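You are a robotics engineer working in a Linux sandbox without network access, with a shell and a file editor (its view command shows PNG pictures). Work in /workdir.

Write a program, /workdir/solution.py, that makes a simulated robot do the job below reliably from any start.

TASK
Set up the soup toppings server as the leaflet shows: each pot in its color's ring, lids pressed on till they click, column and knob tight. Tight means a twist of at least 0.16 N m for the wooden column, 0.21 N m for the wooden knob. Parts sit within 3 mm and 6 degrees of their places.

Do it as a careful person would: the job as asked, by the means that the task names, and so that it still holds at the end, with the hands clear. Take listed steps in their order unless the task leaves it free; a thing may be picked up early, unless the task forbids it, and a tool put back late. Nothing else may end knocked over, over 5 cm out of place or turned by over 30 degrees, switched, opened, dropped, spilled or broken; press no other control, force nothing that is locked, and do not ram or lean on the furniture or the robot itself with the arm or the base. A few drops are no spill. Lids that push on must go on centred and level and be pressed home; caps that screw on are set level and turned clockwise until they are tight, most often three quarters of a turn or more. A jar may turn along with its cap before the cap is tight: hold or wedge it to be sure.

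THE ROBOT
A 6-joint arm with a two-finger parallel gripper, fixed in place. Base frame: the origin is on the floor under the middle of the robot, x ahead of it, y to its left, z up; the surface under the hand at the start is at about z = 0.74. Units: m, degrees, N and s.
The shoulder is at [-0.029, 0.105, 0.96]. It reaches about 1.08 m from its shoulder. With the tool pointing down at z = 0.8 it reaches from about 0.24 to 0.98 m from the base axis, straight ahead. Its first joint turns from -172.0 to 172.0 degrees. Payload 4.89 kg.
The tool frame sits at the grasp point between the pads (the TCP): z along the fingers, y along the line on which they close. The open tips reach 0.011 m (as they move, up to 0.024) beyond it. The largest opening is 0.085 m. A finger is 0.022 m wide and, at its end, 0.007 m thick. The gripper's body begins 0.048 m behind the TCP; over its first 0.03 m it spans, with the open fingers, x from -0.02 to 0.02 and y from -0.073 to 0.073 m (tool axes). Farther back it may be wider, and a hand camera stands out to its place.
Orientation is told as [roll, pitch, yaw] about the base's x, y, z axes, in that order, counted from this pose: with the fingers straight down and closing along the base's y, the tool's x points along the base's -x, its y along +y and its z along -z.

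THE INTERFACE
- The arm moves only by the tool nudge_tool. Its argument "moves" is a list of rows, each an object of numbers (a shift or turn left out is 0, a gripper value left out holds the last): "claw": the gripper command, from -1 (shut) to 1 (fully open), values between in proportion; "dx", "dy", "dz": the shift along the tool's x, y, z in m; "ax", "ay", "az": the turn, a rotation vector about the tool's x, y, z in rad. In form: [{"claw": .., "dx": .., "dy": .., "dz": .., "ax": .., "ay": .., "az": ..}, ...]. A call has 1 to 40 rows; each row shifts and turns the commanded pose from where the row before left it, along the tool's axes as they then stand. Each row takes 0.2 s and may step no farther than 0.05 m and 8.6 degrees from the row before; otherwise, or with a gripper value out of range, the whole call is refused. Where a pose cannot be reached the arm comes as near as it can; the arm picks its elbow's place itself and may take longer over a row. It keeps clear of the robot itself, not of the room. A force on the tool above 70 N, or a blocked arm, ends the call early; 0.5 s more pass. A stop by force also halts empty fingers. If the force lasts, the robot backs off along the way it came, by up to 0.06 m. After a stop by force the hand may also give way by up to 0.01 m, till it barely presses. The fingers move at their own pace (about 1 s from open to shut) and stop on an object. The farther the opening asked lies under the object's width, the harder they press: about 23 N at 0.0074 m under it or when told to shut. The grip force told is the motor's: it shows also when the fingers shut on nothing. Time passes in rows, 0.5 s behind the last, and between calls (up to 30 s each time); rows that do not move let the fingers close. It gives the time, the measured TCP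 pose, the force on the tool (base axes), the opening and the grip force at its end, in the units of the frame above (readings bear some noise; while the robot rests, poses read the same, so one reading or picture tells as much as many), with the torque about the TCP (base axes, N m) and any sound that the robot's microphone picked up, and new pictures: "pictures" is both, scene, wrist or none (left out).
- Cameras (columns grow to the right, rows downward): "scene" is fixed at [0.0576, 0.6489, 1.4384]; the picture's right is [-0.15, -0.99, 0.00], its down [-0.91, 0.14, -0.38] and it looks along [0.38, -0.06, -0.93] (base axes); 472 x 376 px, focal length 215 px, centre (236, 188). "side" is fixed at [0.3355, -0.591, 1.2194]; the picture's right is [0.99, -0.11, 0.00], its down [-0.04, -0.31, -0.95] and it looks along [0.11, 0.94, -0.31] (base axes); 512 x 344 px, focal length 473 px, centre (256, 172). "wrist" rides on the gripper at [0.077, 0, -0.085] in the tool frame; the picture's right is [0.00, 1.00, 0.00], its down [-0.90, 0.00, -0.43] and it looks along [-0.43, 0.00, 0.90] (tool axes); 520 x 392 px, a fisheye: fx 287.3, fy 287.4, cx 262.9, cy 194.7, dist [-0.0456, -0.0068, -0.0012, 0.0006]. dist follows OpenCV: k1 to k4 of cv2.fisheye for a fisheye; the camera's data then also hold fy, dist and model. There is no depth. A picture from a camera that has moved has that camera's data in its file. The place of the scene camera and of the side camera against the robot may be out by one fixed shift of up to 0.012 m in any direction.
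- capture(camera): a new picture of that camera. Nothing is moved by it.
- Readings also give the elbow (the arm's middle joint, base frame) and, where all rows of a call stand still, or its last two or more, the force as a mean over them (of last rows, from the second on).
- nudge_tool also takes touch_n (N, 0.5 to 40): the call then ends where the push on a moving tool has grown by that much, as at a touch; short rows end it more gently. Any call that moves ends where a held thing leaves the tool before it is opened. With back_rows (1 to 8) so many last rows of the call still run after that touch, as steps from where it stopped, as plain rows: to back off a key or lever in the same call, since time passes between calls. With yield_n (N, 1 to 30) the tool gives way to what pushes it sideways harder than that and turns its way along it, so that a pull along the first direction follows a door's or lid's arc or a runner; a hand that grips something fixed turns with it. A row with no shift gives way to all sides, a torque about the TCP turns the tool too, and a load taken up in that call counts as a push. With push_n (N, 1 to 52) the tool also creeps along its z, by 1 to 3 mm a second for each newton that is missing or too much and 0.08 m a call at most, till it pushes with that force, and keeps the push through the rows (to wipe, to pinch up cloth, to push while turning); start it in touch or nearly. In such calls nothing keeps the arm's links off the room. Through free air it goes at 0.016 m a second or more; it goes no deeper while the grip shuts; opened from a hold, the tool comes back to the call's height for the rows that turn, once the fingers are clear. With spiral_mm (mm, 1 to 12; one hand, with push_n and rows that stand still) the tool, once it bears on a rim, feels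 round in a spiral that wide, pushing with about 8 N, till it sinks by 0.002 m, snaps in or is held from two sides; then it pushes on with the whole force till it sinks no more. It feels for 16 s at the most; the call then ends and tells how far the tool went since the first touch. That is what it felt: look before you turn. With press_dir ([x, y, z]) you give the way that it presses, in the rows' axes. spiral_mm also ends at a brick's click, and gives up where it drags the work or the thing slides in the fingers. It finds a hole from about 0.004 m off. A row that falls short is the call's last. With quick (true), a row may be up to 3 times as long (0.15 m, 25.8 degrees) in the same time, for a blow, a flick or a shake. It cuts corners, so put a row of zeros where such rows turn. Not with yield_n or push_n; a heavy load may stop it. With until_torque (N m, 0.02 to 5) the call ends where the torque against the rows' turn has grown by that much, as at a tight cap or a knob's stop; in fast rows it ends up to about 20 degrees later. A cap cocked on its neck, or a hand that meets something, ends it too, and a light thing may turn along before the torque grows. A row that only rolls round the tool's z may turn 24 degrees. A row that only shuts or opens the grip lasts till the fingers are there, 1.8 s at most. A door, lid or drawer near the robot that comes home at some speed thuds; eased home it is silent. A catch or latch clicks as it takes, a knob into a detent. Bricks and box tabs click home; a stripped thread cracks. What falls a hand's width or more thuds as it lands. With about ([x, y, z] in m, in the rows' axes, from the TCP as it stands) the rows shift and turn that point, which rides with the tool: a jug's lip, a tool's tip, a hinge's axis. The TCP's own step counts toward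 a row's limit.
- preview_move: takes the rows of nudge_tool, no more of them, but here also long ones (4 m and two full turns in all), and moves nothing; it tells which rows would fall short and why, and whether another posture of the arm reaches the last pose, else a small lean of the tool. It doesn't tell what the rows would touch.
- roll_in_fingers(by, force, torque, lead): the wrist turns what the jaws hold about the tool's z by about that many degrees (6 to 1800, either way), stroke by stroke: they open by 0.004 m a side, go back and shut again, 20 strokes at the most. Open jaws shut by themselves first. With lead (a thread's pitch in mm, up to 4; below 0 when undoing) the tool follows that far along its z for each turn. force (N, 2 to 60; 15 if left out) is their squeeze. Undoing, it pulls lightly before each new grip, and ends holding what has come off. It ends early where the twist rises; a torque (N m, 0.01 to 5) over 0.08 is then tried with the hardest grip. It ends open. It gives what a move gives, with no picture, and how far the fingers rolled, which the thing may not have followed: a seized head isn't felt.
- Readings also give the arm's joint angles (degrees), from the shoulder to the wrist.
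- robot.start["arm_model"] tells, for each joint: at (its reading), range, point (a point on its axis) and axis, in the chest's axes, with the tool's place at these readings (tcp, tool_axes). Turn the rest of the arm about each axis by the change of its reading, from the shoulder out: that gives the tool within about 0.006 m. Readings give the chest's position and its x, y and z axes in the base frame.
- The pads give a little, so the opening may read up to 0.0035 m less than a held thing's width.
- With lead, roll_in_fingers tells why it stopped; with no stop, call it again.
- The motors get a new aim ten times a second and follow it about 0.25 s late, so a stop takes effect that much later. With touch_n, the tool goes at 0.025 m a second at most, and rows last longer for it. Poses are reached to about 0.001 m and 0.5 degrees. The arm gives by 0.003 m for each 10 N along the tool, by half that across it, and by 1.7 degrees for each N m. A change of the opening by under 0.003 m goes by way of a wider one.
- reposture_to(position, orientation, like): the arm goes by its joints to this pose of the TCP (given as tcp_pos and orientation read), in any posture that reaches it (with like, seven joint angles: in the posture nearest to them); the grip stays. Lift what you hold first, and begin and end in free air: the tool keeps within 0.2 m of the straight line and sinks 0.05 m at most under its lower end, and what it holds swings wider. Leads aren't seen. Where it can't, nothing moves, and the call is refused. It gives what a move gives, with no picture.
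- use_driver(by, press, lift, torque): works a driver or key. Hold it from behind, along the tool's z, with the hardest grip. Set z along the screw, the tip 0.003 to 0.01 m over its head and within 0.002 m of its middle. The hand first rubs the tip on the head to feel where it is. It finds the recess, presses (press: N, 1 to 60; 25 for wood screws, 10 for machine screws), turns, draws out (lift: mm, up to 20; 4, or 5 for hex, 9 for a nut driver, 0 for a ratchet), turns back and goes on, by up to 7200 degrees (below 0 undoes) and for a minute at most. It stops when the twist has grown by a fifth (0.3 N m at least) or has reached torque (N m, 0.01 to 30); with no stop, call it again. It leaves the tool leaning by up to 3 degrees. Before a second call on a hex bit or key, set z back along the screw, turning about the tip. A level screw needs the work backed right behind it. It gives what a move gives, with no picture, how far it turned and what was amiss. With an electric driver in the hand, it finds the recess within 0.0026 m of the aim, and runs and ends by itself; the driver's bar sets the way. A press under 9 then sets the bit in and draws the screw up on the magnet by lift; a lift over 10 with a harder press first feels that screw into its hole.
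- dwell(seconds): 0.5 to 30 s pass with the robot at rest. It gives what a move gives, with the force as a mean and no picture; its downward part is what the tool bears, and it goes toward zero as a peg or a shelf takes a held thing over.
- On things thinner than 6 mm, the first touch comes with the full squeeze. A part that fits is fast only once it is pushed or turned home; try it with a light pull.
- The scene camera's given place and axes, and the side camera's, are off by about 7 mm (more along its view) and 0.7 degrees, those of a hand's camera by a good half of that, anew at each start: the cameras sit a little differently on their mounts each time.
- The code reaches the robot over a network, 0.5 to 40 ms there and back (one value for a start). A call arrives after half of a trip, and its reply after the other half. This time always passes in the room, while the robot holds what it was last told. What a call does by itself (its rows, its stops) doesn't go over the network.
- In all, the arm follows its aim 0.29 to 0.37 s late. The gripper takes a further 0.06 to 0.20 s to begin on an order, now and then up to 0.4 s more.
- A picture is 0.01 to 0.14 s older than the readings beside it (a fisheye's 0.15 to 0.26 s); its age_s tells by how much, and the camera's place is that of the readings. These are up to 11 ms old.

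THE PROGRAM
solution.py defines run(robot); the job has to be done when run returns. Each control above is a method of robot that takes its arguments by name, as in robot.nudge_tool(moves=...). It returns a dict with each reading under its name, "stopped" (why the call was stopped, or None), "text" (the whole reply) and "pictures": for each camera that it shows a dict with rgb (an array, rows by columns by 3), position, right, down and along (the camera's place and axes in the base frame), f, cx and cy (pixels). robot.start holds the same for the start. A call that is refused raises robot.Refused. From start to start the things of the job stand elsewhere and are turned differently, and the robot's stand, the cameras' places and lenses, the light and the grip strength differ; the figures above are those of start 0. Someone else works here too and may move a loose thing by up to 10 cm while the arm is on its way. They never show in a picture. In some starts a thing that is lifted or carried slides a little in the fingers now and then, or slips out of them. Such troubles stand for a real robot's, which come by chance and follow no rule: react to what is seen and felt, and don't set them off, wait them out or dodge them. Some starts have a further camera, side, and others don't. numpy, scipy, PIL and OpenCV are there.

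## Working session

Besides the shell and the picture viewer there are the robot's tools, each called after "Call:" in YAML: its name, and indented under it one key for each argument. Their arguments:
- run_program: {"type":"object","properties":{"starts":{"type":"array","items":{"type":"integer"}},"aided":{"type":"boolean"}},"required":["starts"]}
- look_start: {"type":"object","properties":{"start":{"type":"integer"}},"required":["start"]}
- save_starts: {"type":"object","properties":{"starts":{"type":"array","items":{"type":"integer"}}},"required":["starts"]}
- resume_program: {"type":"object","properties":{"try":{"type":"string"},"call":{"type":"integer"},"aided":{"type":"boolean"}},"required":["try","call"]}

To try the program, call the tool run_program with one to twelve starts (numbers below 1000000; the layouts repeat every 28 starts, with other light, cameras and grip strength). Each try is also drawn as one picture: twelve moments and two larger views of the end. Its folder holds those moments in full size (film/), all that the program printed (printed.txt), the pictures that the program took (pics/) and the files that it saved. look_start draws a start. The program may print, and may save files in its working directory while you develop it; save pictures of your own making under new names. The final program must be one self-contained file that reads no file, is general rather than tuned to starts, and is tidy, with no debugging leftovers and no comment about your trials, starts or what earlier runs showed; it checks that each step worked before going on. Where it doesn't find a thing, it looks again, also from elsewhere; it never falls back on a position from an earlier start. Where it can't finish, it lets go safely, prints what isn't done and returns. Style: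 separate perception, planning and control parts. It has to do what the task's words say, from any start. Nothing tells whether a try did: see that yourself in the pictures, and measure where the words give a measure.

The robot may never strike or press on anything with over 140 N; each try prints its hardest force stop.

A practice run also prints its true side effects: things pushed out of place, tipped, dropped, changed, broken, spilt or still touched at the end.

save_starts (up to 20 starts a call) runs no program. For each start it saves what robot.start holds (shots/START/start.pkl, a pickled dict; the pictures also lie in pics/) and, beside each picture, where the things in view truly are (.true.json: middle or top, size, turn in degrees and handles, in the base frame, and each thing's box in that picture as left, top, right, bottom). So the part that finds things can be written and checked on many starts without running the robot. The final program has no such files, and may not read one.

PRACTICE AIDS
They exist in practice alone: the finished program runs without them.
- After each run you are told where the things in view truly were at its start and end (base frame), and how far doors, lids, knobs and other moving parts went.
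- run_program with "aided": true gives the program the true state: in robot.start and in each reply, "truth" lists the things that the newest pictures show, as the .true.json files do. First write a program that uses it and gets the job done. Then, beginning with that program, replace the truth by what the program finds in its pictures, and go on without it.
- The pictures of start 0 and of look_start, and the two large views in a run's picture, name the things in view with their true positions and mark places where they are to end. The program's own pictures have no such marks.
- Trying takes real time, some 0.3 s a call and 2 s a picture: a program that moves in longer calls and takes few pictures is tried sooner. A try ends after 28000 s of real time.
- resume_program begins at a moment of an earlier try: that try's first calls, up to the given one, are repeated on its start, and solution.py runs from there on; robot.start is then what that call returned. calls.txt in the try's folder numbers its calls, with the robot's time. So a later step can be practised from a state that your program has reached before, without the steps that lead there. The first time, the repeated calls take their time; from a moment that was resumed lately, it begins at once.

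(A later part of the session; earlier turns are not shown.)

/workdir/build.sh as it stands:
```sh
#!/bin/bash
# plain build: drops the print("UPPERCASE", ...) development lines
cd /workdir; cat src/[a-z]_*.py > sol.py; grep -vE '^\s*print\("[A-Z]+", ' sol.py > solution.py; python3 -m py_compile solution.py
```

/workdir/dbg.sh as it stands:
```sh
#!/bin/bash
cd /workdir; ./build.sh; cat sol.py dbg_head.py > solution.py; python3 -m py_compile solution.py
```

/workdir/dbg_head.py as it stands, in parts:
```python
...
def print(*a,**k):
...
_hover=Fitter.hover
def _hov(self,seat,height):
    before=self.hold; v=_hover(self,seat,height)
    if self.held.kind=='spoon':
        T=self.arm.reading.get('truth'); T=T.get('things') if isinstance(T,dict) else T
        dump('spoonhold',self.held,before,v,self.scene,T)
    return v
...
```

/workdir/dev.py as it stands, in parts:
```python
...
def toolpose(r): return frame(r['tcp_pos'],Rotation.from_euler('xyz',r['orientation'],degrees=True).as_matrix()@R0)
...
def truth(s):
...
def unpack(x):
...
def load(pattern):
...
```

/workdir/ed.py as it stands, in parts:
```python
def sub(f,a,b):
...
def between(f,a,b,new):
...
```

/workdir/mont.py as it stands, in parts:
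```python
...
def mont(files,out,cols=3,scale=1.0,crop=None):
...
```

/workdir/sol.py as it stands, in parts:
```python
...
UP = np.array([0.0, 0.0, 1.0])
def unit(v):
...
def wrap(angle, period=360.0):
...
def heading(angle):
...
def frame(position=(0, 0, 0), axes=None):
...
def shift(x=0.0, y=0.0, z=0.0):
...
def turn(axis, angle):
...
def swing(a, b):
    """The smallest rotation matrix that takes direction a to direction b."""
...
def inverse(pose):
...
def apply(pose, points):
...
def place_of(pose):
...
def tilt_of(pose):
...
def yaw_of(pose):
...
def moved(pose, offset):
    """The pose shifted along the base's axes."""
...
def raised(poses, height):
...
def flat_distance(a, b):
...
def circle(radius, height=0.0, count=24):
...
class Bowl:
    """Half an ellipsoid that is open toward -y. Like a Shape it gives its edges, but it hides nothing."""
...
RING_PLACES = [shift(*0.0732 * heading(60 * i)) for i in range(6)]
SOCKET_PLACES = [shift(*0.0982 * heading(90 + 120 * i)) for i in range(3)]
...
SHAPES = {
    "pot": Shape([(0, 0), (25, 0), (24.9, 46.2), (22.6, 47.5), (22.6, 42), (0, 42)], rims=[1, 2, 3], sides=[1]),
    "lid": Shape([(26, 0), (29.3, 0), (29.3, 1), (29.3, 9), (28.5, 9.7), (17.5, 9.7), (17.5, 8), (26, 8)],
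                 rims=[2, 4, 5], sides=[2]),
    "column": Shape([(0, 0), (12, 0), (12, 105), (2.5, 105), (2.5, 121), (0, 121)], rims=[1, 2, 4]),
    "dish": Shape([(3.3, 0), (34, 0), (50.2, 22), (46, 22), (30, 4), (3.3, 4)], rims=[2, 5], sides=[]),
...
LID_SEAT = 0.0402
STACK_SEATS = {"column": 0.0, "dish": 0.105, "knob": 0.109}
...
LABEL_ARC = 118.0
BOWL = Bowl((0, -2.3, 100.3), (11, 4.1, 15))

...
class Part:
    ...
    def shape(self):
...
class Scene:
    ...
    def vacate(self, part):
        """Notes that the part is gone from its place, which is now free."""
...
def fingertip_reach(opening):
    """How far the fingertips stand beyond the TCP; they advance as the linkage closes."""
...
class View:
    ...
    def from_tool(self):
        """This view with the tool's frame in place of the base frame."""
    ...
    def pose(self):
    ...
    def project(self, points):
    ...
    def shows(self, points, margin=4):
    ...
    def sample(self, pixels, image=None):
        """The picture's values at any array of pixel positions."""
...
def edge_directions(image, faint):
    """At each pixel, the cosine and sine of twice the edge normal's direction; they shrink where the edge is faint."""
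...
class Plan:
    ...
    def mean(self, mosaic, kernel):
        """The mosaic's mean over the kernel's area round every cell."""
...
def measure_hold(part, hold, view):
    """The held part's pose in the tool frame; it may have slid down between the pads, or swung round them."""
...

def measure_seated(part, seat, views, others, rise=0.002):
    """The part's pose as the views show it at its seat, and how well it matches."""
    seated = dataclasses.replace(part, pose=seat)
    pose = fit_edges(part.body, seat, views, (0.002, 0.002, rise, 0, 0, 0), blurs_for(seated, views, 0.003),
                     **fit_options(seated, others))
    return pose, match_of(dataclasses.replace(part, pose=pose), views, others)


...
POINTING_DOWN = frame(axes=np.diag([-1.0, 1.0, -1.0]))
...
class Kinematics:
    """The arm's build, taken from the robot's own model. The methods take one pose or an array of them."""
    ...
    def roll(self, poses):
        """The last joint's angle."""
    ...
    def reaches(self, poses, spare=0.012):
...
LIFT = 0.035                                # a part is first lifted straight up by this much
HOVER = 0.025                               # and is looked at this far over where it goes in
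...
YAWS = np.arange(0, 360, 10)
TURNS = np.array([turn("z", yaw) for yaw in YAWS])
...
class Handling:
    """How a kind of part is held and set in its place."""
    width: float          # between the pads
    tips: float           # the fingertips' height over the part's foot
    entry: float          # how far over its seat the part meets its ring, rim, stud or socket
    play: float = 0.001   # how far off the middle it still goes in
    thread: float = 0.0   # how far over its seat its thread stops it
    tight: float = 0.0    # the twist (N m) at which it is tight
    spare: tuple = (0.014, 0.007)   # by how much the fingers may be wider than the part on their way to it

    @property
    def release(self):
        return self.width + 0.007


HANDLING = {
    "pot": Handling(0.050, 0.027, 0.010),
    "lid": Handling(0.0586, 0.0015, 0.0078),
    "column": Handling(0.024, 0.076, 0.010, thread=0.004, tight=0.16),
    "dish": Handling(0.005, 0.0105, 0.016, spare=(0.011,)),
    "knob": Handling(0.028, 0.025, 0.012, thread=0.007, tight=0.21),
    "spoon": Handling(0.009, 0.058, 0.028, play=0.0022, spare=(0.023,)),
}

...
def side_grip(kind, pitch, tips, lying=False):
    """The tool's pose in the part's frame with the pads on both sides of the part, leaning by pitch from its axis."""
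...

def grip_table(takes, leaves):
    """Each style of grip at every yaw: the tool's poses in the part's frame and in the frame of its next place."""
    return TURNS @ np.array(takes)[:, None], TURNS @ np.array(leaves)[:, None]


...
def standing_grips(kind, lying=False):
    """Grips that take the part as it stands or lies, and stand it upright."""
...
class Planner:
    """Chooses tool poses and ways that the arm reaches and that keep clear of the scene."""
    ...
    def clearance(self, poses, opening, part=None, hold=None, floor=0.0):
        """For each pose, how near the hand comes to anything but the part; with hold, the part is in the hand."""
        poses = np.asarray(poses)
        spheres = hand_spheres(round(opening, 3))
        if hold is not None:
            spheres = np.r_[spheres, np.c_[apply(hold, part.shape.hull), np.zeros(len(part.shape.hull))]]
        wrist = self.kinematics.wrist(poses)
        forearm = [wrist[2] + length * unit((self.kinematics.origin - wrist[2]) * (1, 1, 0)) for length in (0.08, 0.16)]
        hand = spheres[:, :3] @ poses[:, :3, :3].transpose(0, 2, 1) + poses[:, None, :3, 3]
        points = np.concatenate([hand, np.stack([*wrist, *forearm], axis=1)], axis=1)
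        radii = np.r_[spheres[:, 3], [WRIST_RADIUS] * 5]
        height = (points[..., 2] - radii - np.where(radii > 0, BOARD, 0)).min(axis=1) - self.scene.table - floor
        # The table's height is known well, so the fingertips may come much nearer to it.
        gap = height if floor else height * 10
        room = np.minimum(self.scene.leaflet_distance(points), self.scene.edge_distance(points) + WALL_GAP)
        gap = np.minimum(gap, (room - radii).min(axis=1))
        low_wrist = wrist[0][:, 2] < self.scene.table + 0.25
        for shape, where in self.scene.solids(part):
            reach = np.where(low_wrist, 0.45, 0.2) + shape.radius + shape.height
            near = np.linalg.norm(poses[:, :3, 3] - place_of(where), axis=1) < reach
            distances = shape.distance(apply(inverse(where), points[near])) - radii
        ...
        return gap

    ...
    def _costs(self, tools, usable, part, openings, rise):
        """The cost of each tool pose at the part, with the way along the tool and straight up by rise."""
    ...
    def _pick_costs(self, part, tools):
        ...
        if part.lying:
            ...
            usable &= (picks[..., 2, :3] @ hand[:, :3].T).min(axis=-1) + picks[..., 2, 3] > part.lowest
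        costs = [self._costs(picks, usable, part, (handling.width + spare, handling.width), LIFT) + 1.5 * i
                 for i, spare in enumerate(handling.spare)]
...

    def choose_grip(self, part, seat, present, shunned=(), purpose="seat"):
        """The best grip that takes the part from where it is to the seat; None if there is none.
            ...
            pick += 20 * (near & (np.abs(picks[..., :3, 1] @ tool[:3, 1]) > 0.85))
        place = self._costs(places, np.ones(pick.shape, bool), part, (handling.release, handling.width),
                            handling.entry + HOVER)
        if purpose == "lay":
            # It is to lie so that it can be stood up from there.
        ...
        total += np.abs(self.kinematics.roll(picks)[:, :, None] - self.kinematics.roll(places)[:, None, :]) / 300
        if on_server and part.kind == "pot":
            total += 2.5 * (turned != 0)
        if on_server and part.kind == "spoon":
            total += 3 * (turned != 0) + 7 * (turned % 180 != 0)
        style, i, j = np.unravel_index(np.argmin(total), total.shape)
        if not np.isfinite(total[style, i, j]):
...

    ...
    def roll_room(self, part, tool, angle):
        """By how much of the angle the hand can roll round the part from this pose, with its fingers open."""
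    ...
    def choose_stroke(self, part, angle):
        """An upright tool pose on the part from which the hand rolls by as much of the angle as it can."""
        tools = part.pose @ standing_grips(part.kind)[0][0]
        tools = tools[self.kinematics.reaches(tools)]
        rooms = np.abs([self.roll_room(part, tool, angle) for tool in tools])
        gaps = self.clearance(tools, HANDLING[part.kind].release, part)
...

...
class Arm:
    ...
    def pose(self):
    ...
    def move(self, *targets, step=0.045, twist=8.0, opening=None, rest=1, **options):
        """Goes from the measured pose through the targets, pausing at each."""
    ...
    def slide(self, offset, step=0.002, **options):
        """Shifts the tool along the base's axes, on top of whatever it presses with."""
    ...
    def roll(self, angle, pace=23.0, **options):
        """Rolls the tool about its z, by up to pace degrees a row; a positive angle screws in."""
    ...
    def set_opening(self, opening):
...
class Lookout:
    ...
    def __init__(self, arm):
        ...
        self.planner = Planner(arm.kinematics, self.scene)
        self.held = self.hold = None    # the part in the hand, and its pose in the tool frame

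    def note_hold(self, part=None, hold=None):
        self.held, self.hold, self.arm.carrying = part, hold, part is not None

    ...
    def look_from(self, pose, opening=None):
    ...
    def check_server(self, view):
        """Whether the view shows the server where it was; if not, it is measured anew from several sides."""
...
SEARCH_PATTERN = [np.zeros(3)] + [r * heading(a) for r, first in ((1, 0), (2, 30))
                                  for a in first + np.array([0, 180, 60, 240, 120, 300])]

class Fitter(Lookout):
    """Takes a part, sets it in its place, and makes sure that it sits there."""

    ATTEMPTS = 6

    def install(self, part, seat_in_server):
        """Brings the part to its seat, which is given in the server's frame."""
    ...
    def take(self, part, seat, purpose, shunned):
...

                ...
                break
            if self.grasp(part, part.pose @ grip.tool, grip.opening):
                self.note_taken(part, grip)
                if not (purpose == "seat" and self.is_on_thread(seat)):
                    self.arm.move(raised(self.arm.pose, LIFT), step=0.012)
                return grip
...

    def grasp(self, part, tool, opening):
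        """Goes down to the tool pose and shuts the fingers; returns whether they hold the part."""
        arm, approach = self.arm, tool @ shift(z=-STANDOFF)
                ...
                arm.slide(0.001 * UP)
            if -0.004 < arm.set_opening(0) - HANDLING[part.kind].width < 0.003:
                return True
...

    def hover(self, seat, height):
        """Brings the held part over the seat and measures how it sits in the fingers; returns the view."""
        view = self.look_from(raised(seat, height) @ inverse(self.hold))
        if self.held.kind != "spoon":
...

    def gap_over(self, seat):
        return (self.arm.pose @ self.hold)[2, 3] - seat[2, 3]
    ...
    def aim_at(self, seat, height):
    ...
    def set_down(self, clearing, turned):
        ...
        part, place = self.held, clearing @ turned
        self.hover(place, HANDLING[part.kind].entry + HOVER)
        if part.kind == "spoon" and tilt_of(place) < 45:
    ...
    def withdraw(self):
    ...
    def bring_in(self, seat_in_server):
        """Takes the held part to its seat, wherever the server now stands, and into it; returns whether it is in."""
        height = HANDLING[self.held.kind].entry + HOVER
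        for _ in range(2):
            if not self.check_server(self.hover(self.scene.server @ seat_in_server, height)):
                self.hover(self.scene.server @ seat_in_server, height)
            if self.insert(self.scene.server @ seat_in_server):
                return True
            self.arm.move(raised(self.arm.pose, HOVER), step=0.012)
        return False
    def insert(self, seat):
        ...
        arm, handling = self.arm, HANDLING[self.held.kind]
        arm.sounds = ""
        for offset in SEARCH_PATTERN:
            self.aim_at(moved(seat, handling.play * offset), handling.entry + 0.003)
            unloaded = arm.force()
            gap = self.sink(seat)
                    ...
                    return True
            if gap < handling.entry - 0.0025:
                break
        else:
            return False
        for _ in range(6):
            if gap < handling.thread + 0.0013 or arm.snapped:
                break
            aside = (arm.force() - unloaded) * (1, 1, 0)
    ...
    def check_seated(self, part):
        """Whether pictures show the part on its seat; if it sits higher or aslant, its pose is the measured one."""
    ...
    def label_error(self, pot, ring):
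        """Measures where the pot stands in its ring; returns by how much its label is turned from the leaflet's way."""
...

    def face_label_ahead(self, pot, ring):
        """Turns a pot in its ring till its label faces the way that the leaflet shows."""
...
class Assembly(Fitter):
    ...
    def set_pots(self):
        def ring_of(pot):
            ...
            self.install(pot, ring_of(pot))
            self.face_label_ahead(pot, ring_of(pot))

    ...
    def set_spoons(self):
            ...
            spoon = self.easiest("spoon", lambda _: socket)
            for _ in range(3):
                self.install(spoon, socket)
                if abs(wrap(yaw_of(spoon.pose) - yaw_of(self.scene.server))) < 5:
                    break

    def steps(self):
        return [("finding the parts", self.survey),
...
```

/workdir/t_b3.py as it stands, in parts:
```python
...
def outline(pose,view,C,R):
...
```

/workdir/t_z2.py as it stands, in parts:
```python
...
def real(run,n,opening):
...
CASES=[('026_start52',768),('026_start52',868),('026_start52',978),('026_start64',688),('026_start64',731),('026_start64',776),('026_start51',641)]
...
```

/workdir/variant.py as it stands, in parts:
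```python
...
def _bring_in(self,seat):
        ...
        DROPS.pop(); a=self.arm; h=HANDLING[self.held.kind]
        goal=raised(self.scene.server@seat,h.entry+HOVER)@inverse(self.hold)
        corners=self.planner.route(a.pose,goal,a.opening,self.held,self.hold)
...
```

```bash
cd /workdir; cp -r src src_bak27; cat ed.py; cat > e1.py <<'E'
from ed import *
sub('h_','''    spare: tuple = (0.014, 0.007)   # by how much the fingers may be wider than the part on their way to it

    @property
    def release(self):
        return self.width + 0.007
''','''    spare: tuple = (0.014, 0.007)   # by how much the fingers may be wider than the part on their way to it
    slack: float = 0.0    # how far a long part may slide down through the fingers and still be held

    @property
    def release(self):
        return self.width + 0.007

    @property
    def lift(self):
        return LIFT + self.slack

    @property
    def hover(self):
        return self.entry + HOVER + self.slack
''')
sub('h_','Handling(0.009, 0.058, 0.028, play=0.0022, spare=(0.023,))','Handling(0.009, 0.050, 0.028, play=0.0022, spare=(0.023,), slack=0.04)')
sub('h_','''            spheres = np.r_[spheres, np.c_[apply(hold, part.shape.hull), np.zeros(len(part.shape.hull))]]
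''','''            hull = apply(hold, np.r_[part.shape.hull, part.shape.core - HANDLING[part.kind].slack * UP])
            spheres = np.r_[spheres, np.c_[hull, np.zeros(len(hull))]]
''')
sub('h_','(handling.width + spare, handling.width), LIFT) + 1.5 * i','(handling.width + spare, handling.width), handling.lift) + 1.5 * i')
sub('h_','''        place = self._costs(places, np.ones(pick.shape, bool), part, (handling.release, handling.width),
                            handling.entry + HOVER)
''','''        place = self._costs(places, np.ones(pick.shape, bool), part, (handling.release, handling.width), handling.hover)
        if part.kind == "spoon" and purpose != "lay":
            place += 4 * ~shows_handle(np.linalg.inv(tools))
''')
sub('h_','''def grip_table(takes''','''def shows_handle(holds):
    """Whether the hand camera sees the handle of a spoon that is held like this, past its bowl and the fingers."""
    return holds[..., 0, 2] < 0.2


def grip_table(takes''')
sub('m_','self.arm.move(raised(self.arm.pose, LIFT), step=0.012)','self.arm.move(raised(self.arm.pose, HANDLING[part.kind].lift), step=0.012)')
sub('m_','self.hover(place, HANDLING[part.kind].entry + HOVER)','self.hover(place)')
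sub('m_','''    def hover(self, seat, height):''','''    def hover(self, seat):''')
sub('m_','view = self.look_from(raised(seat, height) @ inverse(self.hold))','view = self.look_from(raised(seat, HANDLING[self.held.kind].hover) @ inverse(self.hold))')
sub('m_','''        height = HANDLING[self.held.kind].entry + HOVER
        for _ in range(2):
            if not self.check_server(self.hover(self.scene.server @ seat_in_server, height)):
                self.hover(self.scene.server @ seat_in_server, height)
''','''        for _ in range(2):
            if not self.check_server(self.hover(self.scene.server @ seat_in_server)):
                self.hover(self.scene.server @ seat_in_server)
''')
sub('m_','self.arm.move(raised(self.arm.pose, HOVER), step=0.012)','self.arm.move(raised(self.arm.pose, HOVER + HANDLING[self.held.kind].slack), step=0.012)')
E
python3 e1.py; sed -i 's/def _hov(self,seat,height)/def _hov(self,seat)/; s/_hover(self,seat,height)/_hover(self,seat)/' dbg_head.py; sed -i 's/h.entry+HOVER/h.hover/' variant.py; ./dbg.sh
cat > t_a3.py <<'E'
from t_y1 import *
import sol,collections
seen=set()
for name in sorted(glob.glob('cache/*.pkl')):
    s=int(name.split('start')[1][:-4])
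    if s in seen or s>=28: continue
    seen.add(s)
    f,top,parts=pickle.load(open(name,'rb')); raw=pickle.load(open(f,'rb')); sc=unpack(raw[1]); sc.table_top=top
    start=pickle.load(open(f'shots/{s}/start.pkl','rb')); K=Kinematics(start)
    sp=[Part(k,p,in_holder=h) for k,p,m,h in parts if k=='spoon']
    for p in sp:
        t=min((t for t in truth(s) if 'spoon' in t['name']),key=lambda t:flat_distance(t['centre'],p.middle)); p.pose=frame(place_of(p.pose))@turn('z',t['yaw'])
    sc.parts=[Part('pot',sc.server@r) for r in RING_PLACES]+[Part('lid',raised(sc.server@r,LID_SEAT)) for r in RING_PLACES]+[Part(k,raised(sc.server,z)) for k,z in STACK_SEATS.items()]+sp
    pl=Planner(K,sc); out=[]
    for so in SOCKET_PLACES:
        gs=[(pl.choose_grip(p,sc.server@so,toolpose(start)),p) for p in sp if not p.placed]
        g,p=min(gs,key=lambda x:x[0].cost if x[0] else 1e9)
        if not g: out.append('NONE'); continue
        h=inverse(g.tool); tool=sc.server@so@g.turn@g.tool
        out.append(f'c{g.cost:4.1f} p{np.degrees(np.arcsin(h[0,2])):3.0f} turn{yaw_of(g.turn):4.0f} gap{pl.clearance([tool],0.016,p)[0]*1000:4.1f}')
        sc.vacate(p); p.pose=sc.server@so; p.placed=True
    print(s,*out,sep=' | ')
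E
python3 t_a3.py
```

```text
def sub(f,a,b):
    f='src/'+[x for x in __import__('os').listdir('src') if x.startswith(f)][0]
    s=open(f).read(); assert s.count(a)==1,(f,a,s.count(a)); open(f,'w').write(s.replace(a,b))
def between(f,a,b,new):
    f='src/'+[x for x in __import__('os').listdir('src') if x.startswith(f)][0]
    s=open(f).read(); assert s.count(a)==1,(f,a,s.count(a)); i=s.index(a); j=s.index(b,i+1) if b else len(s); open(f,'w').write(s[:i]+new+s[j:])
0 | c 9.1 p-32 turn-180 gap 7.8 | c 3.0 p -8 turn   0 gap 5.4 | c 3.0 p  8 turn   0 gap 5.4
3 | c 9.3 p-32 turn-180 gap 7.8 | c 2.9 p  8 turn  -0 gap 5.4 | c 3.0 p -8 turn  -0 gap 5.4
1 | c 8.8 p-32 turn-180 gap 7.8 | c 3.1 p  8 turn  -0 gap 5.4 | c 3.3 p -8 turn  -0 gap 5.4
10 | c 9.1 p-32 turn-180 gap 7.8 | c 3.1 p -8 turn   0 gap 5.4 | c 3.1 p  8 turn   0 gap 5.4
11 | c11.8 p  0 turn -50 gap 6.3 | c 2.7 p  8 turn  -0 gap 5.4 | c 2.8 p  8 turn   0 gap 5.4
12 | c 9.4 p-32 turn  -0 gap 3.6 | c 2.6 p -8 turn   0 gap 5.4 | c 2.7 p  8 turn   0 gap 5.4
2 | c 9.2 p-32 turn-180 gap 7.8 | c 2.9 p  8 turn  -0 gap 5.4 | c 3.0 p -8 turn  -0 gap 5.4
21 | c11.8 p  0 turn -50 gap 6.3 | c 2.7 p -8 turn   0 gap 5.4 | c 2.8 p  8 turn   0 gap 5.4
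4 | c 7.3 p-32 turn   0 gap 6.9 | c 3.1 p  8 turn  -0 gap 5.4 | c 3.3 p -8 turn  -0 gap 5.4
5 | c 8.9 p-32 turn-180 gap 7.8 | c 3.1 p  8 turn  -0 gap 5.4 | c 3.3 p -8 turn  -0 gap 5.4
6 | c 9.3 p-32 turn-180 gap 7.8 | c 3.0 p  8 turn  -0 gap 5.4 | c 3.0 p -8 turn  -0 gap 5.4
7 | c 9.3 p-32 turn  -0 gap 3.6 | c 2.7 p -8 turn   0 gap 5.4 | c 2.8 p  8 turn   0 gap 5.4
8 | c 9.7 p-32 turn-180 gap 6.9 | c 2.8 p  8 turn  -0 gap 5.4 | c 2.8 p -8 turn  -0 gap 5.4
9 | c11.8 p  0 turn -50 gap 6.3 | c 2.6 p -8 turn   0 gap 5.4 | c 2.7 p  8 turn   0 gap 5.4
13 | c 9.2 p-32 turn-180 gap 7.8 | c 2.9 p  8 turn  -0 gap 5.4 | c 3.0 p -8 turn  -0 gap 5.4
14 | c11.8 p  0 turn -50 gap 6.3 | c 2.7 p -8 turn   0 gap 5.4 | c 2.8 p  8 turn   0 gap 5.4
17 | c10.6 p-32 turn 180 gap 6.0 | c 2.7 p -8 turn   0 gap 5.4 | c 2.8 p  8 turn   0 gap 5.4
18 | c 9.4 p-32 turn  -0 gap 3.6 | c 2.6 p -8 turn   0 gap 5.4 | c 2.7 p  8 turn   0 gap 5.4
20 | c 9.1 p-32 turn-180 gap 7.8 | c 3.2 p -8 turn   0 gap 5.4 | c 3.2 p  8 turn   0 gap 5.4
22 | c 9.4 p-32 turn  -0 gap 3.6 | c 2.7 p -8 turn   0 gap 5.4 | c 2.8 p  8 turn   0 gap 5.4
23 | c 9.1 p-32 turn-180 gap 7.8 | c 3.0 p -8 turn   0 gap 5.4 | c 3.0 p  8 turn   0 gap 5.4
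24 | c 9.3 p-32 turn  -0 gap 3.6 | c 2.8 p -8 turn   0 gap 5.4 | c 2.8 p  8 turn   0 gap 5.4
25 | c 6.5 p-32 turn  -0 gap 6.9 | c 2.5 p -8 turn   0 gap 5.4 | c 2.6 p  8 turn   0 gap 5.4
26 | c 9.0 p-32 turn-180 gap 7.8 | c 3.2 p -8 turn   0 gap 5.4 | c 3.2 p  8 turn   0 gap 5.4
27 | c 9.1 p-32 turn  -0 gap 3.6 | c 2.6 p  8 turn  -0 gap 5.4 | c 2.7 p -8 turn  -0 gap 5.4
15 | c11.7 p  0 turn -50 gap 6.3 | c 2.6 p  8 turn  -0 gap 5.4 | c 2.7 p -8 turn  -0 gap 5.4
16 | c11.7 p  0 turn -50 gap 6.3 | c 2.6 p -8 turn   0 gap 5.4 | c 2.7 p  8 turn   0 gap 5.4
19 | c 6.8 p-32 turn   0 gap 6.9 | c 2.7 p  8 turn  -0 gap 5.4 | c 2.8 p -8 turn  -0 gap 5.4
```

```bash
cd /workdir; cat src/g_kinematics.py | sed -n 1,81p; sed -i 's/place += 4 \* ~shows_handle/place += 0 * ~shows_handle/' src/h_planner.py; ./dbg.sh; python3 t_a3.py | cut -d'|' -f1,2 | tr '\n' ';'; grep -h "GRIP spoon" runs/025*/trace.txt | cut -c1-80 | awk 'NR%2==0' | cut -d' ' -f8- | tr '\n' ';'
```

```text
# ======================================================================================
# Planning: reach
# ======================================================================================

POINTING_DOWN = frame(axes=np.diag([-1.0, 1.0, -1.0]))


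def tool_pose(position, yaw, pitch=0.0, roll=0.0):
    """A tool pose that points down, then leans about its own y (pitch) and x (roll).

    With pitch 0 the hand camera stands behind the TCP and looks along the yaw.
    """
    return frame(position) @ turn("z", yaw) @ POINTING_DOWN @ turn("y", pitch) @ turn("x", roll)


class Kinematics:
    """The arm's build, taken from the robot's own model. The methods take one pose or an array of them."""

    def __init__(self, start):
        model = start["arm_model"]
        chest = frame(start["chest position"], np.array(start["chest axes"]).T)
        points, axes = apply(chest, model["point"]), np.array(model["axis"]) @ chest[:3, :3].T
        across = axes[1]
        self.origin = np.r_[points[0, :2], points[1, 2]]
        self.length = sum(np.linalg.norm(np.cross(points[b] - points[a], across)) for a, b in ((1, 3), (3, 4)))
        self.offset = (points[5] - self.origin) @ across
        self.side = (points[5] - points[4]) @ across
        self.link = abs((points[6] - points[5]) @ axes[5])
        self.hand = (apply(chest, model["tcp"]) - points[5]) @ axes[6]
        self.roll_limit = min(np.abs(model["range"][6])) - 8

    def wrist(self, poses):
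        """The wrist's three joints, from the hand back to the forearm."""
        z = poses[..., :3, 2]
        centre = poses[..., :3, 3] - self.hand * z
        x, y, _ = np.moveaxis(centre - self.origin, -1, 0)
        pan = np.arctan2(y, x) - np.arcsin(self.offset / np.maximum(np.hypot(x, y), abs(self.offset)))
        across = np.stack([-np.sin(pan), np.cos(pan), 0 * pan], axis=-1)
        middle = centre - self.link * unit(np.cross(z, across))
        return centre, middle, middle - self.side * across

    def roll(self, poses):
        """The last joint's angle."""
        centre, middle, _ = self.wrist(poses)
        x, y = (np.sum(poses[..., :3, i] * (centre - middle), axis=-1) for i in (0, 1))
        return np.degrees(np.arctan2(y, -x))

    def spare(self, poses):
        """How far the arm is from being stretched out or folded."""
        span = np.sqrt(np.sum((self.wrist(poses)[2] - self.origin) ** 2, axis=-1) - (self.offset - self.side) ** 2)
        return np.minimum(self.length - span, span - 0.2)

    def reaches(self, poses, spare=0.012):
        return (self.spare(poses) >= spare) & (np.abs(self.roll(poses)) <= self.roll_limit)

    def drawn_in(self, pose, by=0.0):
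        """The pose drawn toward the robot by so much, and then in or out till it is within reach; the roll stays."""
        inward = unit((self.origin - place_of(pose)) * (1, 1, 0))
        poses = (moved(pose, (by + extra / 100) * inward) for extra in sorted(range(-20, 30), key=abs))
        near = next((p for p in poses if self.spare(p) >= 0.012), pose)
        return near @ turn("z", wrap(self.roll(pose) - self.roll(near)))

    def line(self, a, b, step, twist):
        """The poses from a to b in even steps, with the wrist rolling the way that its joint allows."""
        span, rolls = place_of(b) - place_of(a), (self.roll(a), self.roll(b))
        lean = Rotation.from_matrix(swing(a[:3, 2], b[:3, 2])).as_rotvec()
        count = int(np.ceil(max(np.linalg.norm(span) / step, 1)))
        count = max(count, int(np.hypot(rolls[1] - rolls[0], np.degrees(np.linalg.norm(lean))) / twist))
        while True:
            shares = np.linspace(0, 1, count + 1)[:, None]
            poses = np.tile(a, (count + 1, 1, 1))
            poses[:, :3, 3] += shares * span
            poses[:, :3, :3] = Rotation.from_rotvec(shares * lean).as_matrix() @ a[:3, :3]
            missing = np.radians(np.linspace(*rolls, count + 1) - self.roll(poses))
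            poses[:, :3, :3] = poses[:, :3, :3] @ Rotation.from_rotvec(missing[:, None] * UP).as_matrix()
            turns = Rotation.from_matrix(poses[:, :3, :3])
            if np.degrees((turns[:-1].inv() * turns[1:]).magnitude().max()) <= twist:
                return poses
            count += 1
0 | c 8.9 p 32 turn   0 gap 3.6 ;3 | c 9.0 p 32 turn   0 gap 3.6 ;1 | c 8.8 p-32 turn-180 gap 7.8 ;10 | c 9.1 p-32 turn-180 gap 7.8 ;11 | c11.8 p  0 turn -50 gap 6.3 ;12 | c 6.9 p 32 turn   0 gap 6.0 ;2 | c 9.1 p 32 turn   0 gap 3.6 ;21 | c11.8 p  0 turn -50 gap 6.3 ;4 | c 6.4 p 32 turn   0 gap 7.5 ;5 | c 8.9 p-32 turn-180 gap 7.8 ;6 | c 9.3 p-32 turn-180 gap 7.8 ;7 | c 8.8 p 32 turn   0 gap 3.6 ;8 | c 6.0 p 32 turn   0 gap 7.5 ;9 | c11.8 p  0 turn -50 gap 6.3 ;13 | c 9.1 p 32 turn   0 gap 3.6 ;14 | c11.8 p  0 turn -50 gap 6.3 ;17 | c10.6 p-32 turn 180 gap 6.0 ;18 | c 8.8 p 32 turn   0 gap 3.6 ;20 | c 7.1 p 32 turn   0 gap 6.0 ;22 | c 8.8 p 32 turn   0 gap 3.6 ;23 | c 6.5 p 32 turn   0 gap 6.9 ;24 | c 6.8 p 32 turn   0 gap 6.0 ;25 | c 6.0 p 32 turn   0 gap 7.8 ;26 | c 9.0 p-32 turn-180 gap 7.8 ;27 | c 8.9 p 32 turn   0 gap 3.6 ;15 | c 8.9 p 32 turn   0 gap 3.6 ;16 | c11.7 p  0 turn -50 gap 6.3 ;19 | c 6.3 p 32 turn   0 gap 6.9 ;cost 6.2 pitch 32 open 0.032 turn 0;cost 0.2 pitch 0 open 0.032 turn 0;cost 0.3 pitch 0 open 0.032 turn 0;cost 7.5 pitch 32 open 0.032 turn -0;cost 0.2 pitch 0 open 0.032 turn 0;cost 0.4 pitch 0 open 0.032 turn 0;cost 6.7 pitch 32 open 0.032 turn 0;cost 0.2 pitch 0 open 0.032 turn 0;cost 0.5 pitch 8 open 0.032 turn -0;cost 5.8 pitch 32 open 0.032 turn 0;cost 0.2 pitch 0 open 0.032 turn 0;cost 0.2 pitch 0 open 0.032 turn 0;cost 5.4 pitch 32 open 0.032 turn 0;cost 0.3 pitch 0 open 0.032 turn 0;cost 0.2 pitch 0 open 0.032 turn 0;cost 5.6 pitch 32 open 0.032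 turn 0;cost 0.9 pitch 0 open 0.032 turn 0;cost 1.0 pitch 0 open 0.032 turn 0;cost 8.2 pitch 32 open 0.032 turn 0;cost 0.3 pitch 0 open 0.032 turn 0;cost 0.3 pitch 0 open 0.032 turn 0;cost 5.8 pitch 32 open 0.032 turn 0;cost 0.2 pitch 0 open 0.032 turn 0;cost 0.3 pitch 0 open 0.032 turn 0;
```

```bash
cd /workdir; sed -i 's/place += 0 \* ~shows_handle(np.linalg.inv(tools))/place += ~shows_handle(np.linalg.inv(tools))/; s/Handling(0.009, 0.050, 0.028/Handling(0.009, 0.053, 0.028/' src/h_planner.py; ./dbg.sh; python3 t_a3.py | cut -d'|' -f1,2,3 | tr '\n' ';';  sed -i 's/Handling(0.009, 0.053, 0.028/Handling(0.009, 0.052, 0.028/' src/h_planner.py; ./dbg.sh; echo; python3 t_a3.py | cut -d'|' -f1,2,3 | tr '\n' ';'
```

```text
0 | c 8.5 p-32 turn-180 gap10.3 | c 1.8 p -8 turn   0 gap 7.3 ;3 | c 8.0 p-32 turn  -0 gap 5.3 | c 1.7 p  8 turn  -0 gap 7.3 ;1 | c 8.2 p-32 turn-180 gap10.3 | c 2.0 p  8 turn  -0 gap 7.3 ;10 | c 8.4 p-32 turn-180 gap10.3 | c 2.0 p -8 turn   0 gap 7.3 ;11 | c 9.5 p-32 turn  -0 gap 3.3 | c 1.6 p  8 turn  -0 gap 7.3 ;12 | c 6.8 p 32 turn   0 gap 8.2 | c 1.5 p -8 turn   0 gap 7.3 ;2 | c 8.0 p-32 turn  -0 gap 5.3 | c 1.7 p  8 turn  -0 gap 7.3 ;21 | c 9.5 p-32 turn  -0 gap 3.3 | c 1.6 p -8 turn   0 gap 7.3 ;4 | c 6.5 p-32 turn   0 gap 8.7 | c 1.9 p  8 turn  -0 gap 7.3 ;5 | c 8.2 p-32 turn-180 gap10.3 | c 1.9 p  8 turn  -0 gap 7.3 ;6 | c 8.6 p-32 turn-180 gap10.3 | c 1.8 p  8 turn  -0 gap 7.3 ;7 | c 7.9 p-32 turn  -0 gap 5.3 | c 1.5 p -8 turn   0 gap 7.3 ;8 | c 6.4 p 32 turn   0 gap 9.4 | c 1.6 p  8 turn  -0 gap 7.3 ;9 | c 9.4 p-32 turn   0 gap 3.3 | c 1.5 p -8 turn   0 gap 7.3 ;13 | c 8.0 p-32 turn  -0 gap 5.3 | c 1.7 p  8 turn  -0 gap 7.3 ;14 | c 9.5 p-32 turn  -0 gap 3.3 | c 1.6 p  8 turn  -0 gap 7.3 ;17 | c 9.5 p-32 turn 180 gap 8.2 | c 1.5 p -8 turn   0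 gap 7.3 ;18 | c 8.0 p-32 turn  -0 gap 5.3 | c 1.5 p -8 turn   0 gap 7.3 ;20 | c 7.0 p 32 turn   0 gap 8.2 | c 2.1 p -8 turn   0 gap 7.3 ;22 | c 7.9 p-32 turn  -0 gap 5.3 | c 1.5 p -8 turn   0 gap 7.3 ;23 | c 6.7 p 32 turn   0 gap 8.7 | c 1.9 p -8 turn   0 gap 7.3 ;24 | c 7.9 p-32 turn  -0 gap 5.3 | c 1.6 p -8 turn   0 gap 7.3 ;25 | c 5.8 p-32 turn  -0 gap 8.7 | c 1.4 p -8 turn   0 gap 7.3 ;26 | c 8.4 p-32 turn-180 gap10.3 | c 2.1 p -8 turn   0 gap 7.3 ;27 | c 7.7 p-32 turn  -0 gap 5.3 | c 1.5 p  8 turn  -0 gap 7.3 ;15 | c 8.5 p 32 turn   0 gap 5.3 | c 1.5 p  8 turn  -0 gap 7.3 ;16 | c 9.5 p-32 turn   0 gap 3.3 | c 1.4 p -8 turn   0 gap 7.3 ;19 | c 6.1 p-32 turn   0 gap 8.7 | c 1.6 p  8 turn  -0 gap 7.3 ;
0 | c 8.6 p-32 turn-180 gap 9.4 | c 2.2 p -8 turn   0 gap 6.5 ;3 | c 8.5 p-32 turn  -0 gap 4.6 | c 2.1 p  8 turn  -0 gap 6.5 ;1 | c 8.3 p-32 turn-180 gap 9.4 | c 2.4 p  8 turn  -0 gap 6.5 ;10 | c 8.6 p-32 turn-180 gap 9.4 | c 2.3 p -8 turn   0 gap 6.5 ;11 | c10.6 p-32 turn  -0 gap 2.3 | c 1.9 p  8 turn  -0 gap 6.5 ;12 | c 7.0 p 32 turn   0 gap 7.5 | c 1.8 p -8 turn   0 gap 6.5 ;2 | c 8.6 p-32 turn  -0 gap 4.6 | c 2.1 p  8 turn  -0 gap 6.5 ;21 | c10.6 p-32 turn  -0 gap 2.3 | c 2.0 p -8 turn   0 gap 6.5 ;4 | c 6.8 p-32 turn   0 gap 8.0 | c 2.3 p  8 turn  -0 gap 6.5 ;5 | c 8.4 p-32 turn-180 gap 9.4 | c 2.3 p  8 turn  -0 gap 6.5 ;6 | c 8.8 p-32 turn-180 gap 9.4 | c 2.5 p  0 turn   0 gap 5.6 ;7 | c 8.5 p-32 turn  -0 gap 4.6 | c 1.9 p -8 turn   0 gap 6.5 ;8 | c 6.6 p 32 turn   0 gap 8.8 | c 2.0 p  8 turn  -0 gap 6.5 ;9 | c10.5 p-32 turn   0 gap 2.3 | c 1.9 p -8 turn   0 gap 6.5 ;13 | c 8.5 p-32 turn  -0 gap 4.6 | c 2.1 p  8 turn  -0 gap 6.5 ;14 | c10.6 p-32 turn   0 gap 2.4 | c 2.0 p  8 turn  -0 gap 6.5 ;17 | c 9.7 p-32 turn 180 gap 7.5 | c 1.9 p -8 turn   0 gap 6.5 ;18 | c 8.5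 p-32 turn  -0 gap 4.6 | c 1.8 p -8 turn   0 gap 6.5 ;20 | c 7.3 p 32 turn   0 gap 7.5 | c 2.5 p -8 turn   0 gap 6.5 ;22 | c 8.5 p-32 turn  -0 gap 4.6 | c 1.9 p -8 turn   0 gap 6.5 ;23 | c 7.0 p 32 turn   0 gap 8.0 | c 2.3 p -8 turn   0 gap 6.5 ;24 | c 8.4 p-32 turn  -0 gap 4.6 | c 2.0 p -8 turn   0 gap 6.5 ;25 | c 6.0 p-32 turn  -0 gap 8.0 | c 1.8 p -8 turn   0 gap 6.5 ;26 | c 8.5 p-32 turn-180 gap 9.4 | c 2.5 p -8 turn   0 gap 6.5 ;27 | c 8.3 p-32 turn  -0 gap 4.6 | c 1.8 p  8 turn  -0 gap 6.5 ;15 | c 9.0 p 32 turn   0 gap 4.6 | c 1.9 p  8 turn  -0 gap 6.5 ;16 | c10.7 p-32 turn  -0 gap 2.3 | c 1.8 p -8 turn   0 gap 6.5 ;19 | c 6.3 p-32 turn   0 gap 8.0 | c 1.9 p  8 turn  -0 gap 6.5 ;
```

```bash
cd /workdir; cat > e2.py <<'E'
from ed import *
# planner
between('h_','def shows_handle(holds):','def grip_table(takes','')
sub('h_','place += ~shows_handle(np.linalg.inv(tools))','place += 4 * ~shows_handle(np.linalg.inv(tools))')
sub('h_','''        if on_server and part.kind == "pot":
            total += 2.5 * (turned != 0)
        if on_server and part.kind == "spoon":
            total += 3 * (turned != 0) + 7 * (turned % 180 != 0)
''','''        if on_server and part.kind in ("pot", "spoon"):
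            total += 2.5 * (turned != 0)
''')
sub('h_','''        tools = part.pose @ standing_grips(part.kind)[0][0]
        tools = tools[self.kinematics.reaches(tools)]
''','''        tools = part.pose @ (BOWL_GRIPS if part.kind == "spoon" else standing_grips(part.kind)[0][0])
        tools = tools[self.kinematics.reaches(tools)]
''')
sub('h_','def grip_table(takes','''# A spoon in its socket is turned by its bowl, where the hand is clear of the dish.
BOWL_GRIPS = TURNS[YAWS % 180 == 0] @ side_grip("spoon", 0, 0.094)
BOWL_THICKNESS = 0.005


def grip_table(takes''')
# perception
sub('e_','def measure_seated(part, seat','''def shows_handle(holds):
    """Whether the hand camera sees the handle of a spoon that is held like this, past its bowl and the fingers."""
    return holds[..., 0, 2] < 0.3


def pinch_height(hold):
    """How far over its foot the fingertips cross the held spoon."""
    return apply(inverse(hold), fingertip_reach(0) * UP)[2]


def sight_foot(hold, views):
    """Points in the tool frame along the line of sight to the held spoon's foot; None if it does not show.

    The handle's edges are those that stay put in the picture while the things behind it shift from view to view.
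    """
    camera, radius = views[-1].from_tool(), SHAPES["spoon"].outline[1, 0]
    edges = np.mean([edge_directions(np.log(view.image + 30), 0.02) for view in views], axis=0)
    edges = cv2.GaussianBlur(edges, (0, 0), 0.7)

    def votes(poses, points, tangents):
        points, tangents = (np.einsum("nij,kj->nki", poses[:, :3, :3], vectors) for vectors in (points, tangents))
        pixels = camera.project(points + poses[:, None, :3, 3])
        x, y = np.moveaxis(unit(camera.project(points + poses[:, None, :3, 3] + 1e-4 * tangents) - pixels), -1, 0)
        straight, diagonal = np.moveaxis(camera.sample(pixels, edges), -1, 0)
        return np.mean(np.maximum(straight * (y * y - x * x) - diagonal * 2 * x * y, 0), axis=1)

    def sides(poses, low, high):
        points = [(0, side, height) for side in (-radius, radius) for height in np.linspace(low, high, 8)]
        return votes(poses, points, [UP] * len(points))

    # The spoon's frame is turned about its handle so that its y lies along the tool's; its -x then faces the camera.
    pinch = frame(apply(hold, pinch_height(hold) * UP), swing(-UP, hold[:3, 2])) @ POINTING_DOWN
    poses = np.array([pinch @ turn("xy", angles) @ shift(z=-pinch_height(hold))
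                      for angles in itertools.product(np.arange(-5, 5.1, 0.5), np.arange(-24, 24.1, 0.4))])
    arc = np.array([heading(angle) for angle in range(120, 241, 15)])
    scores = (votes(poses, radius * arc, np.cross(UP, arc)) + sides(poses, 0.001, 0.01) + sides(poses, 0.01, 0.035)
              - sides(poses, -0.016, -0.006))
    foot = place_of(poses[np.argmax(scores)])
    print("FOOT", round(scores.max(), 2), np.round((foot - place_of(hold)) * 1000, 1))
    if scores.max() < 0.8:
        return None
    return camera.eye + np.arange(0.1, 0.25, 0.0005)[:, None] * unit(foot - camera.eye)


def swung_onto(hold, sight, least, most):
    """The held spoon's pose in the tool frame, swung as little as puts its foot on the line of sight.

    It may have slid down by least to most; that is allowed for, but left out of the pose.
    """
    if sight is None:
        return hold
    pinch = apply(hold, pinch_height(hold) * UP)
    slides = np.linalg.norm(sight - pinch, axis=1) - pinch_height(hold)
    sideways = np.linalg.norm(np.cross(sight - pinch, hold[:3, 2]), axis=1)
    best = np.argmin(sideways + 10 * np.abs(slides - np.clip(slides, least, most)))
    if sideways[best] < 0.001:
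        return hold
    return frame(pinch, swing(hold[:3, 2], pinch - sight[best])) @ moved(hold, -pinch)


def measure_seated(part, seat''')
# task
between('m_','    def hover(self, seat):','    def gap_over(','''    def hover(self, seat):
        """Brings the held part over the seat and measures how it sits in the fingers; returns the view."""
        over = raised(seat, HANDLING[self.held.kind].hover) @ inverse(self.hold)
        view = self.look_from(over)
        if self.held.kind != "spoon":
            self.hold = measure_hold(self.held, self.hold, view)
        elif tilt_of(seat) < 45:
            self.sight_spoon(view, [over @ shift(y=aside, z=-back) for aside, back in ((0.02, 0.02), (-0.02, 0.005))])
        return view

    def sight_spoon(self, view, poses):
        """Finds how the held spoon hangs, from the view and from more that are taken at the poses."""
        handling = HANDLING["spoon"]
        if self.arm.opening < handling.width - 0.002:
            # The handle has slid out of the fingers, and they have caught the bowl.
            self.hold = self.hold @ shift(z=min(pinch_height(self.hold) - SPOON_NECK, 0))
        pinch = pinch_height(self.hold)
        most = (BOWL.centre[2] if pinch > SPOON_NECK - 0.001 else SPOON_NECK) - pinch
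        self.sight = None
        if shows_handle(self.hold):
            views = [self.look_from(pose) for pose in poses if self.arm.kinematics.reaches(pose)]
            self.sight = sight_foot(self.hold, [view, *views])
        self.hold = swung_onto(self.hold, self.sight, 0, most)

''')
sub('c_','BOWL = Bowl(','SPOON_NECK = 0.07\nBOWL = Bowl(')
sub('k_','''        self.held = self.hold = None    # the part in the hand, and its pose in the tool frame
''','''        self.held = self.hold = None    # the part in the hand, and its pose in the tool frame
        self.sight = None               # the line of sight to a held spoon's foot
''')
sub('k_','''        self.held, self.hold, self.arm.carrying = part, hold, part is not None''','''        self.held, self.hold, self.sight, self.arm.carrying = part, hold, None, part is not None''')
sub('m_','''        arm.sounds = ""
        for offset in SEARCH_PATTERN:
            self.aim_at(moved(seat, handling.play * offset), handling.entry + 0.003)
''','''        arm.sounds, gap = "", handling.entry + handling.slack
        for offset in SEARCH_PATTERN[:self.sight is not None] + SEARCH_PATTERN:
            self.aim_at(moved(seat, handling.play * offset), max(gap, handling.entry) + 0.003)
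''')
sub('m_','''            if gap < handling.entry - 0.0025:
                break
        else:
''','''            if gap < handling.entry - 0.0025:
                break
            # The rim tells how far the part has slid down.
            self.hold = swung_onto(self.hold, self.sight, gap - handling.entry, gap - handling.entry)
            arm.slide(0.004 * UP)
        else:
''')
sub('m_','''    def grasp(self, part, tool, opening):
        """Goes down to the tool pose and shuts the fingers; returns whether they hold the part."""''','''    def grasp(self, part, tool, opening, width):
        """Goes down to the tool pose and shuts the fingers; returns whether they hold the part, which is so wide."""''')
sub('m_','arm.set_opening(0) - HANDLING[part.kind].width < 0.003','arm.set_opening(0) - width < 0.003')
sub('m_','self.grasp(part, part.pose @ grip.tool, grip.opening)','self.grasp(part, part.pose @ grip.tool, grip.opening, HANDLING[part.kind].width)')
between('m_','    def face_label_ahead(','# ======','''    def turn_back(self, part, angle, width):
        """Turns a seated part clockwise where it stands, by as much of the angle as the hand can."""
        tool = self.planner.choose_stroke(part, angle)
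        if self.grasp(part, tool, width + 0.0105, width):
            angle = self.planner.roll_room(part, tool, angle)
            self.arm.roll(angle, pace=10)
            self.arm.set_opening(HANDLING[part.kind].release)
            self.withdraw()
            part.pose = part.pose @ turn("z", -angle)

    def face_ahead(self, part, seat_in_server):
        """Turns a pot or a spoon on its seat till its label or its bowl faces the way that the leaflet shows."""
        for _ in range(4):
            if part.kind == "pot":
                error, width = self.label_error(part, seat_in_server), HANDLING["pot"].width
            else:
                error, width = wrap(yaw_of(part.pose) - yaw_of(self.scene.server)), BOWL_THICKNESS
            if abs(error) < 3.5:
                return
            self.turn_back(part, error, width)
            if not self.check_seated(part):
                self.install(part, seat_in_server)


''')
sub('m_','self.face_label_ahead(pot, ring_of(pot))','self.face_ahead(pot, ring_of(pot))')
between('m_','''            for _ in range(3):
                self.install(spoon, socket)''','    def steps(','''            self.install(spoon, socket)
            self.face_ahead(spoon, socket)

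''')
E
python3 e2.py; ./dbg.sh; python3 t_a3.py | head -12
```

```text
0 | c 3.9 p  0 turn-130 gap 6.9 | c 2.2 p -8 turn   0 gap 6.5 | c 2.2 p  8 turn   0 gap 6.5
3 | c 3.8 p  0 turn  50 gap 6.9 | c 2.1 p  8 turn  -0 gap 6.5 | c 2.2 p -8 turn  -0 gap 6.5
1 | c 3.9 p  0 turn 130 gap 6.9 | c 2.4 p  8 turn  -0 gap 6.5 | c 2.5 p  8 turn   0 gap 6.5
10 | c 3.9 p  0 turn-130 gap 6.9 | c 2.3 p -8 turn   0 gap 6.5 | c 2.3 p  8 turn   0 gap 6.5
11 | c 3.9 p  0 turn -50 gap 6.9 | c 1.9 p  8 turn  -0 gap 6.5 | c 2.0 p -8 turn  -0 gap 6.5
12 | c 3.9 p  0 turn -50 gap 6.9 | c 1.8 p -8 turn   0 gap 6.5 | c 1.9 p  8 turn   0 gap 6.5
2 | c 3.9 p  0 turn  50 gap 6.9 | c 2.2 p  8 turn  -0 gap 6.5 | c 2.2 p -8 turn  -0 gap 6.5
21 | c 4.0 p  0 turn -50 gap 6.9 | c 1.9 p -8 turn   0 gap 6.5 | c 2.0 p  8 turn   0 gap 6.5
4 | c 3.9 p  0 turn 130 gap 6.9 | c 2.3 p  8 turn  -0 gap 6.5 | c 2.5 p -8 turn  -0 gap 6.5
5 | c 3.9 p  0 turn 130 gap 6.9 | c 2.4 p  8 turn  -0 gap 6.5 | c 2.5 p -8 turn  -0 gap 6.5
6 | c 3.9 p  0 turn  50 gap 6.9 | c 2.5 p  0 turn   0 gap 5.6 | c 2.9 p-16 turn   0 gap 7.0
7 | c 3.9 p  0 turn -50 gap 6.9 | c 1.9 p -8 turn   0 gap 6.5 | c 2.0 p  8 turn   0 gap 6.5
```

```bash
cd /workdir; cat > e3.py <<'E'
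from ed import *
between('m_','    def hover(self, seat):','    def gap_over(','''    def hover(self, seat):
        """Brings the held part over the seat and measures how it sits in the fingers; returns the view."""
        over = raised(seat, HANDLING[self.held.kind].hover) @ inverse(self.hold)
        hanging = self.held.kind == "spoon" and tilt_of(seat) < 45
        asides = [over @ aside for aside in SIGHTING_STOPS if hanging and shows_handle(self.hold)]
        views = [self.look_from(pose) for pose in [*filter(self.arm.kinematics.reaches, asides), over]]
        if hanging:
            self.hold, self.sight = measure_spoon_hold(self.hold, views)
        elif self.held.kind != "spoon":
            self.hold = measure_hold(self.held, self.hold, views[-1])
        return views[-1]

''')
sub('m_','''

class Fitter(Lookout):''','''# A held spoon is looked at against several backgrounds, with the tool shifted like this.
SIGHTING_STOPS = [shift(y=0.02, z=-0.02), shift(y=-0.02, z=-0.008)]


class Fitter(Lookout):''')
sub('e_','def measure_seated(part, seat','''def measure_spoon_hold(hold, views):
    """The pose in the tool frame of a spoon that hangs from the fingers, and the line of sight to its foot."""
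    farthest = SPOON_NECK
    if views[-1].opening < 1.6 * SHAPES["spoon"].outline[1, 0]:
        # The handle has slid out of the fingers, and they have caught the bowl.
        hold, farthest = hold @ shift(z=min(pinch_height(hold) - SPOON_NECK, 0)), BOWL.centre[2]
    sight = sight_foot(hold, views) if shows_handle(hold) else None
    return swung_onto(hold, sight, 0, farthest - pinch_height(hold)), sight


def measure_seated(part, seat''')
E
python3 e3.py; ./dbg.sh; cat > t_a4.py <<'E'
from t_z2 import *
import time
ims=[]
data=[(inverse(side_grip('spoon',0,0.058)),real(run,n,0.009 if n==776 else 0.005)) for run,n in CASES]
for f in sorted(glob.glob('runs/027_start*/*spoonhold.pkl')):
    part,hold,v,sc,T=load(f)
    if shows_handle(hold): data.append((hold,v))
for hold,v in data:
    t=time.time(); h,s=measure_spoon_hold(hold,[v]); print('   ',np.round((place_of(h)-place_of(hold))*1000,1),round(time.time()-t,2))
    im=cv2.resize(v.rgb[:,:,::-1],None,fx=3,fy=3,interpolation=cv2.INTER_CUBIC)
    if s is not None: cv2.circle(im,tuple(((v.from_tool().project(s[100])+.5)*3).astype(int).tolist()),21,(255,255,0),1)
    ims.append(im[360:760,660:920])
mont(ims,'v/v1.png',7)
E
python3 t_a4.py
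```

```text
FOOT 1.57 [ 7.3  0.  -0.4]
    [ 0.   0.  12.1] 0.12
FOOT 1.56 [ 3.9 -1.2 -0.1]
    [ 0.  -1.2 12.1] 0.12
FOOT 2.03 [ 7.8 -0.6 -0.4]
    [ 0.   0.  12.1] 0.11
FOOT 1.59 [10.2  0.  -0.8]
    [ 0.   0.  12.1] 0.11
FOOT 1.41 [19.8  1.2 -2.9]
    [ 6.4  0.6 11.8] 0.11
FOOT 1.89 [20.9  3.  -4. ]
    [13.2  2.5 -1.6] 0.12
FOOT 1.68 [28.   0.  -5.9]
    [13.2 -1.4 10.8] 0.12
FOOT 2.06 [12.7  1.  -1.4]
    [ 6.4  0.2 -0.4] 0.12
FOOT 2.52 [-1.2  0.  -0. ]
    [-1.3 -0.  -0. ] 0.12
FOOT 2.06 [-0.8  0.  -0. ]
    [0. 0. 0.] 0.11
FOOT 1.8 [-0.8  0.5 -0. ]
    [-1.   0.5 -0. ] 0.11
FOOT 2.12 [ 0.4 -1.  -0. ]
    [ 0.1 -1.  -0. ] 0.11
FOOT 2.14 [-1.2  0.  -0. ]
    [-1.3 -0.  -0. ] 0.11
FOOT 2.17 [ 0.4  1.5 -0. ]
    [-0.   1.5 -0. ] 0.11
```

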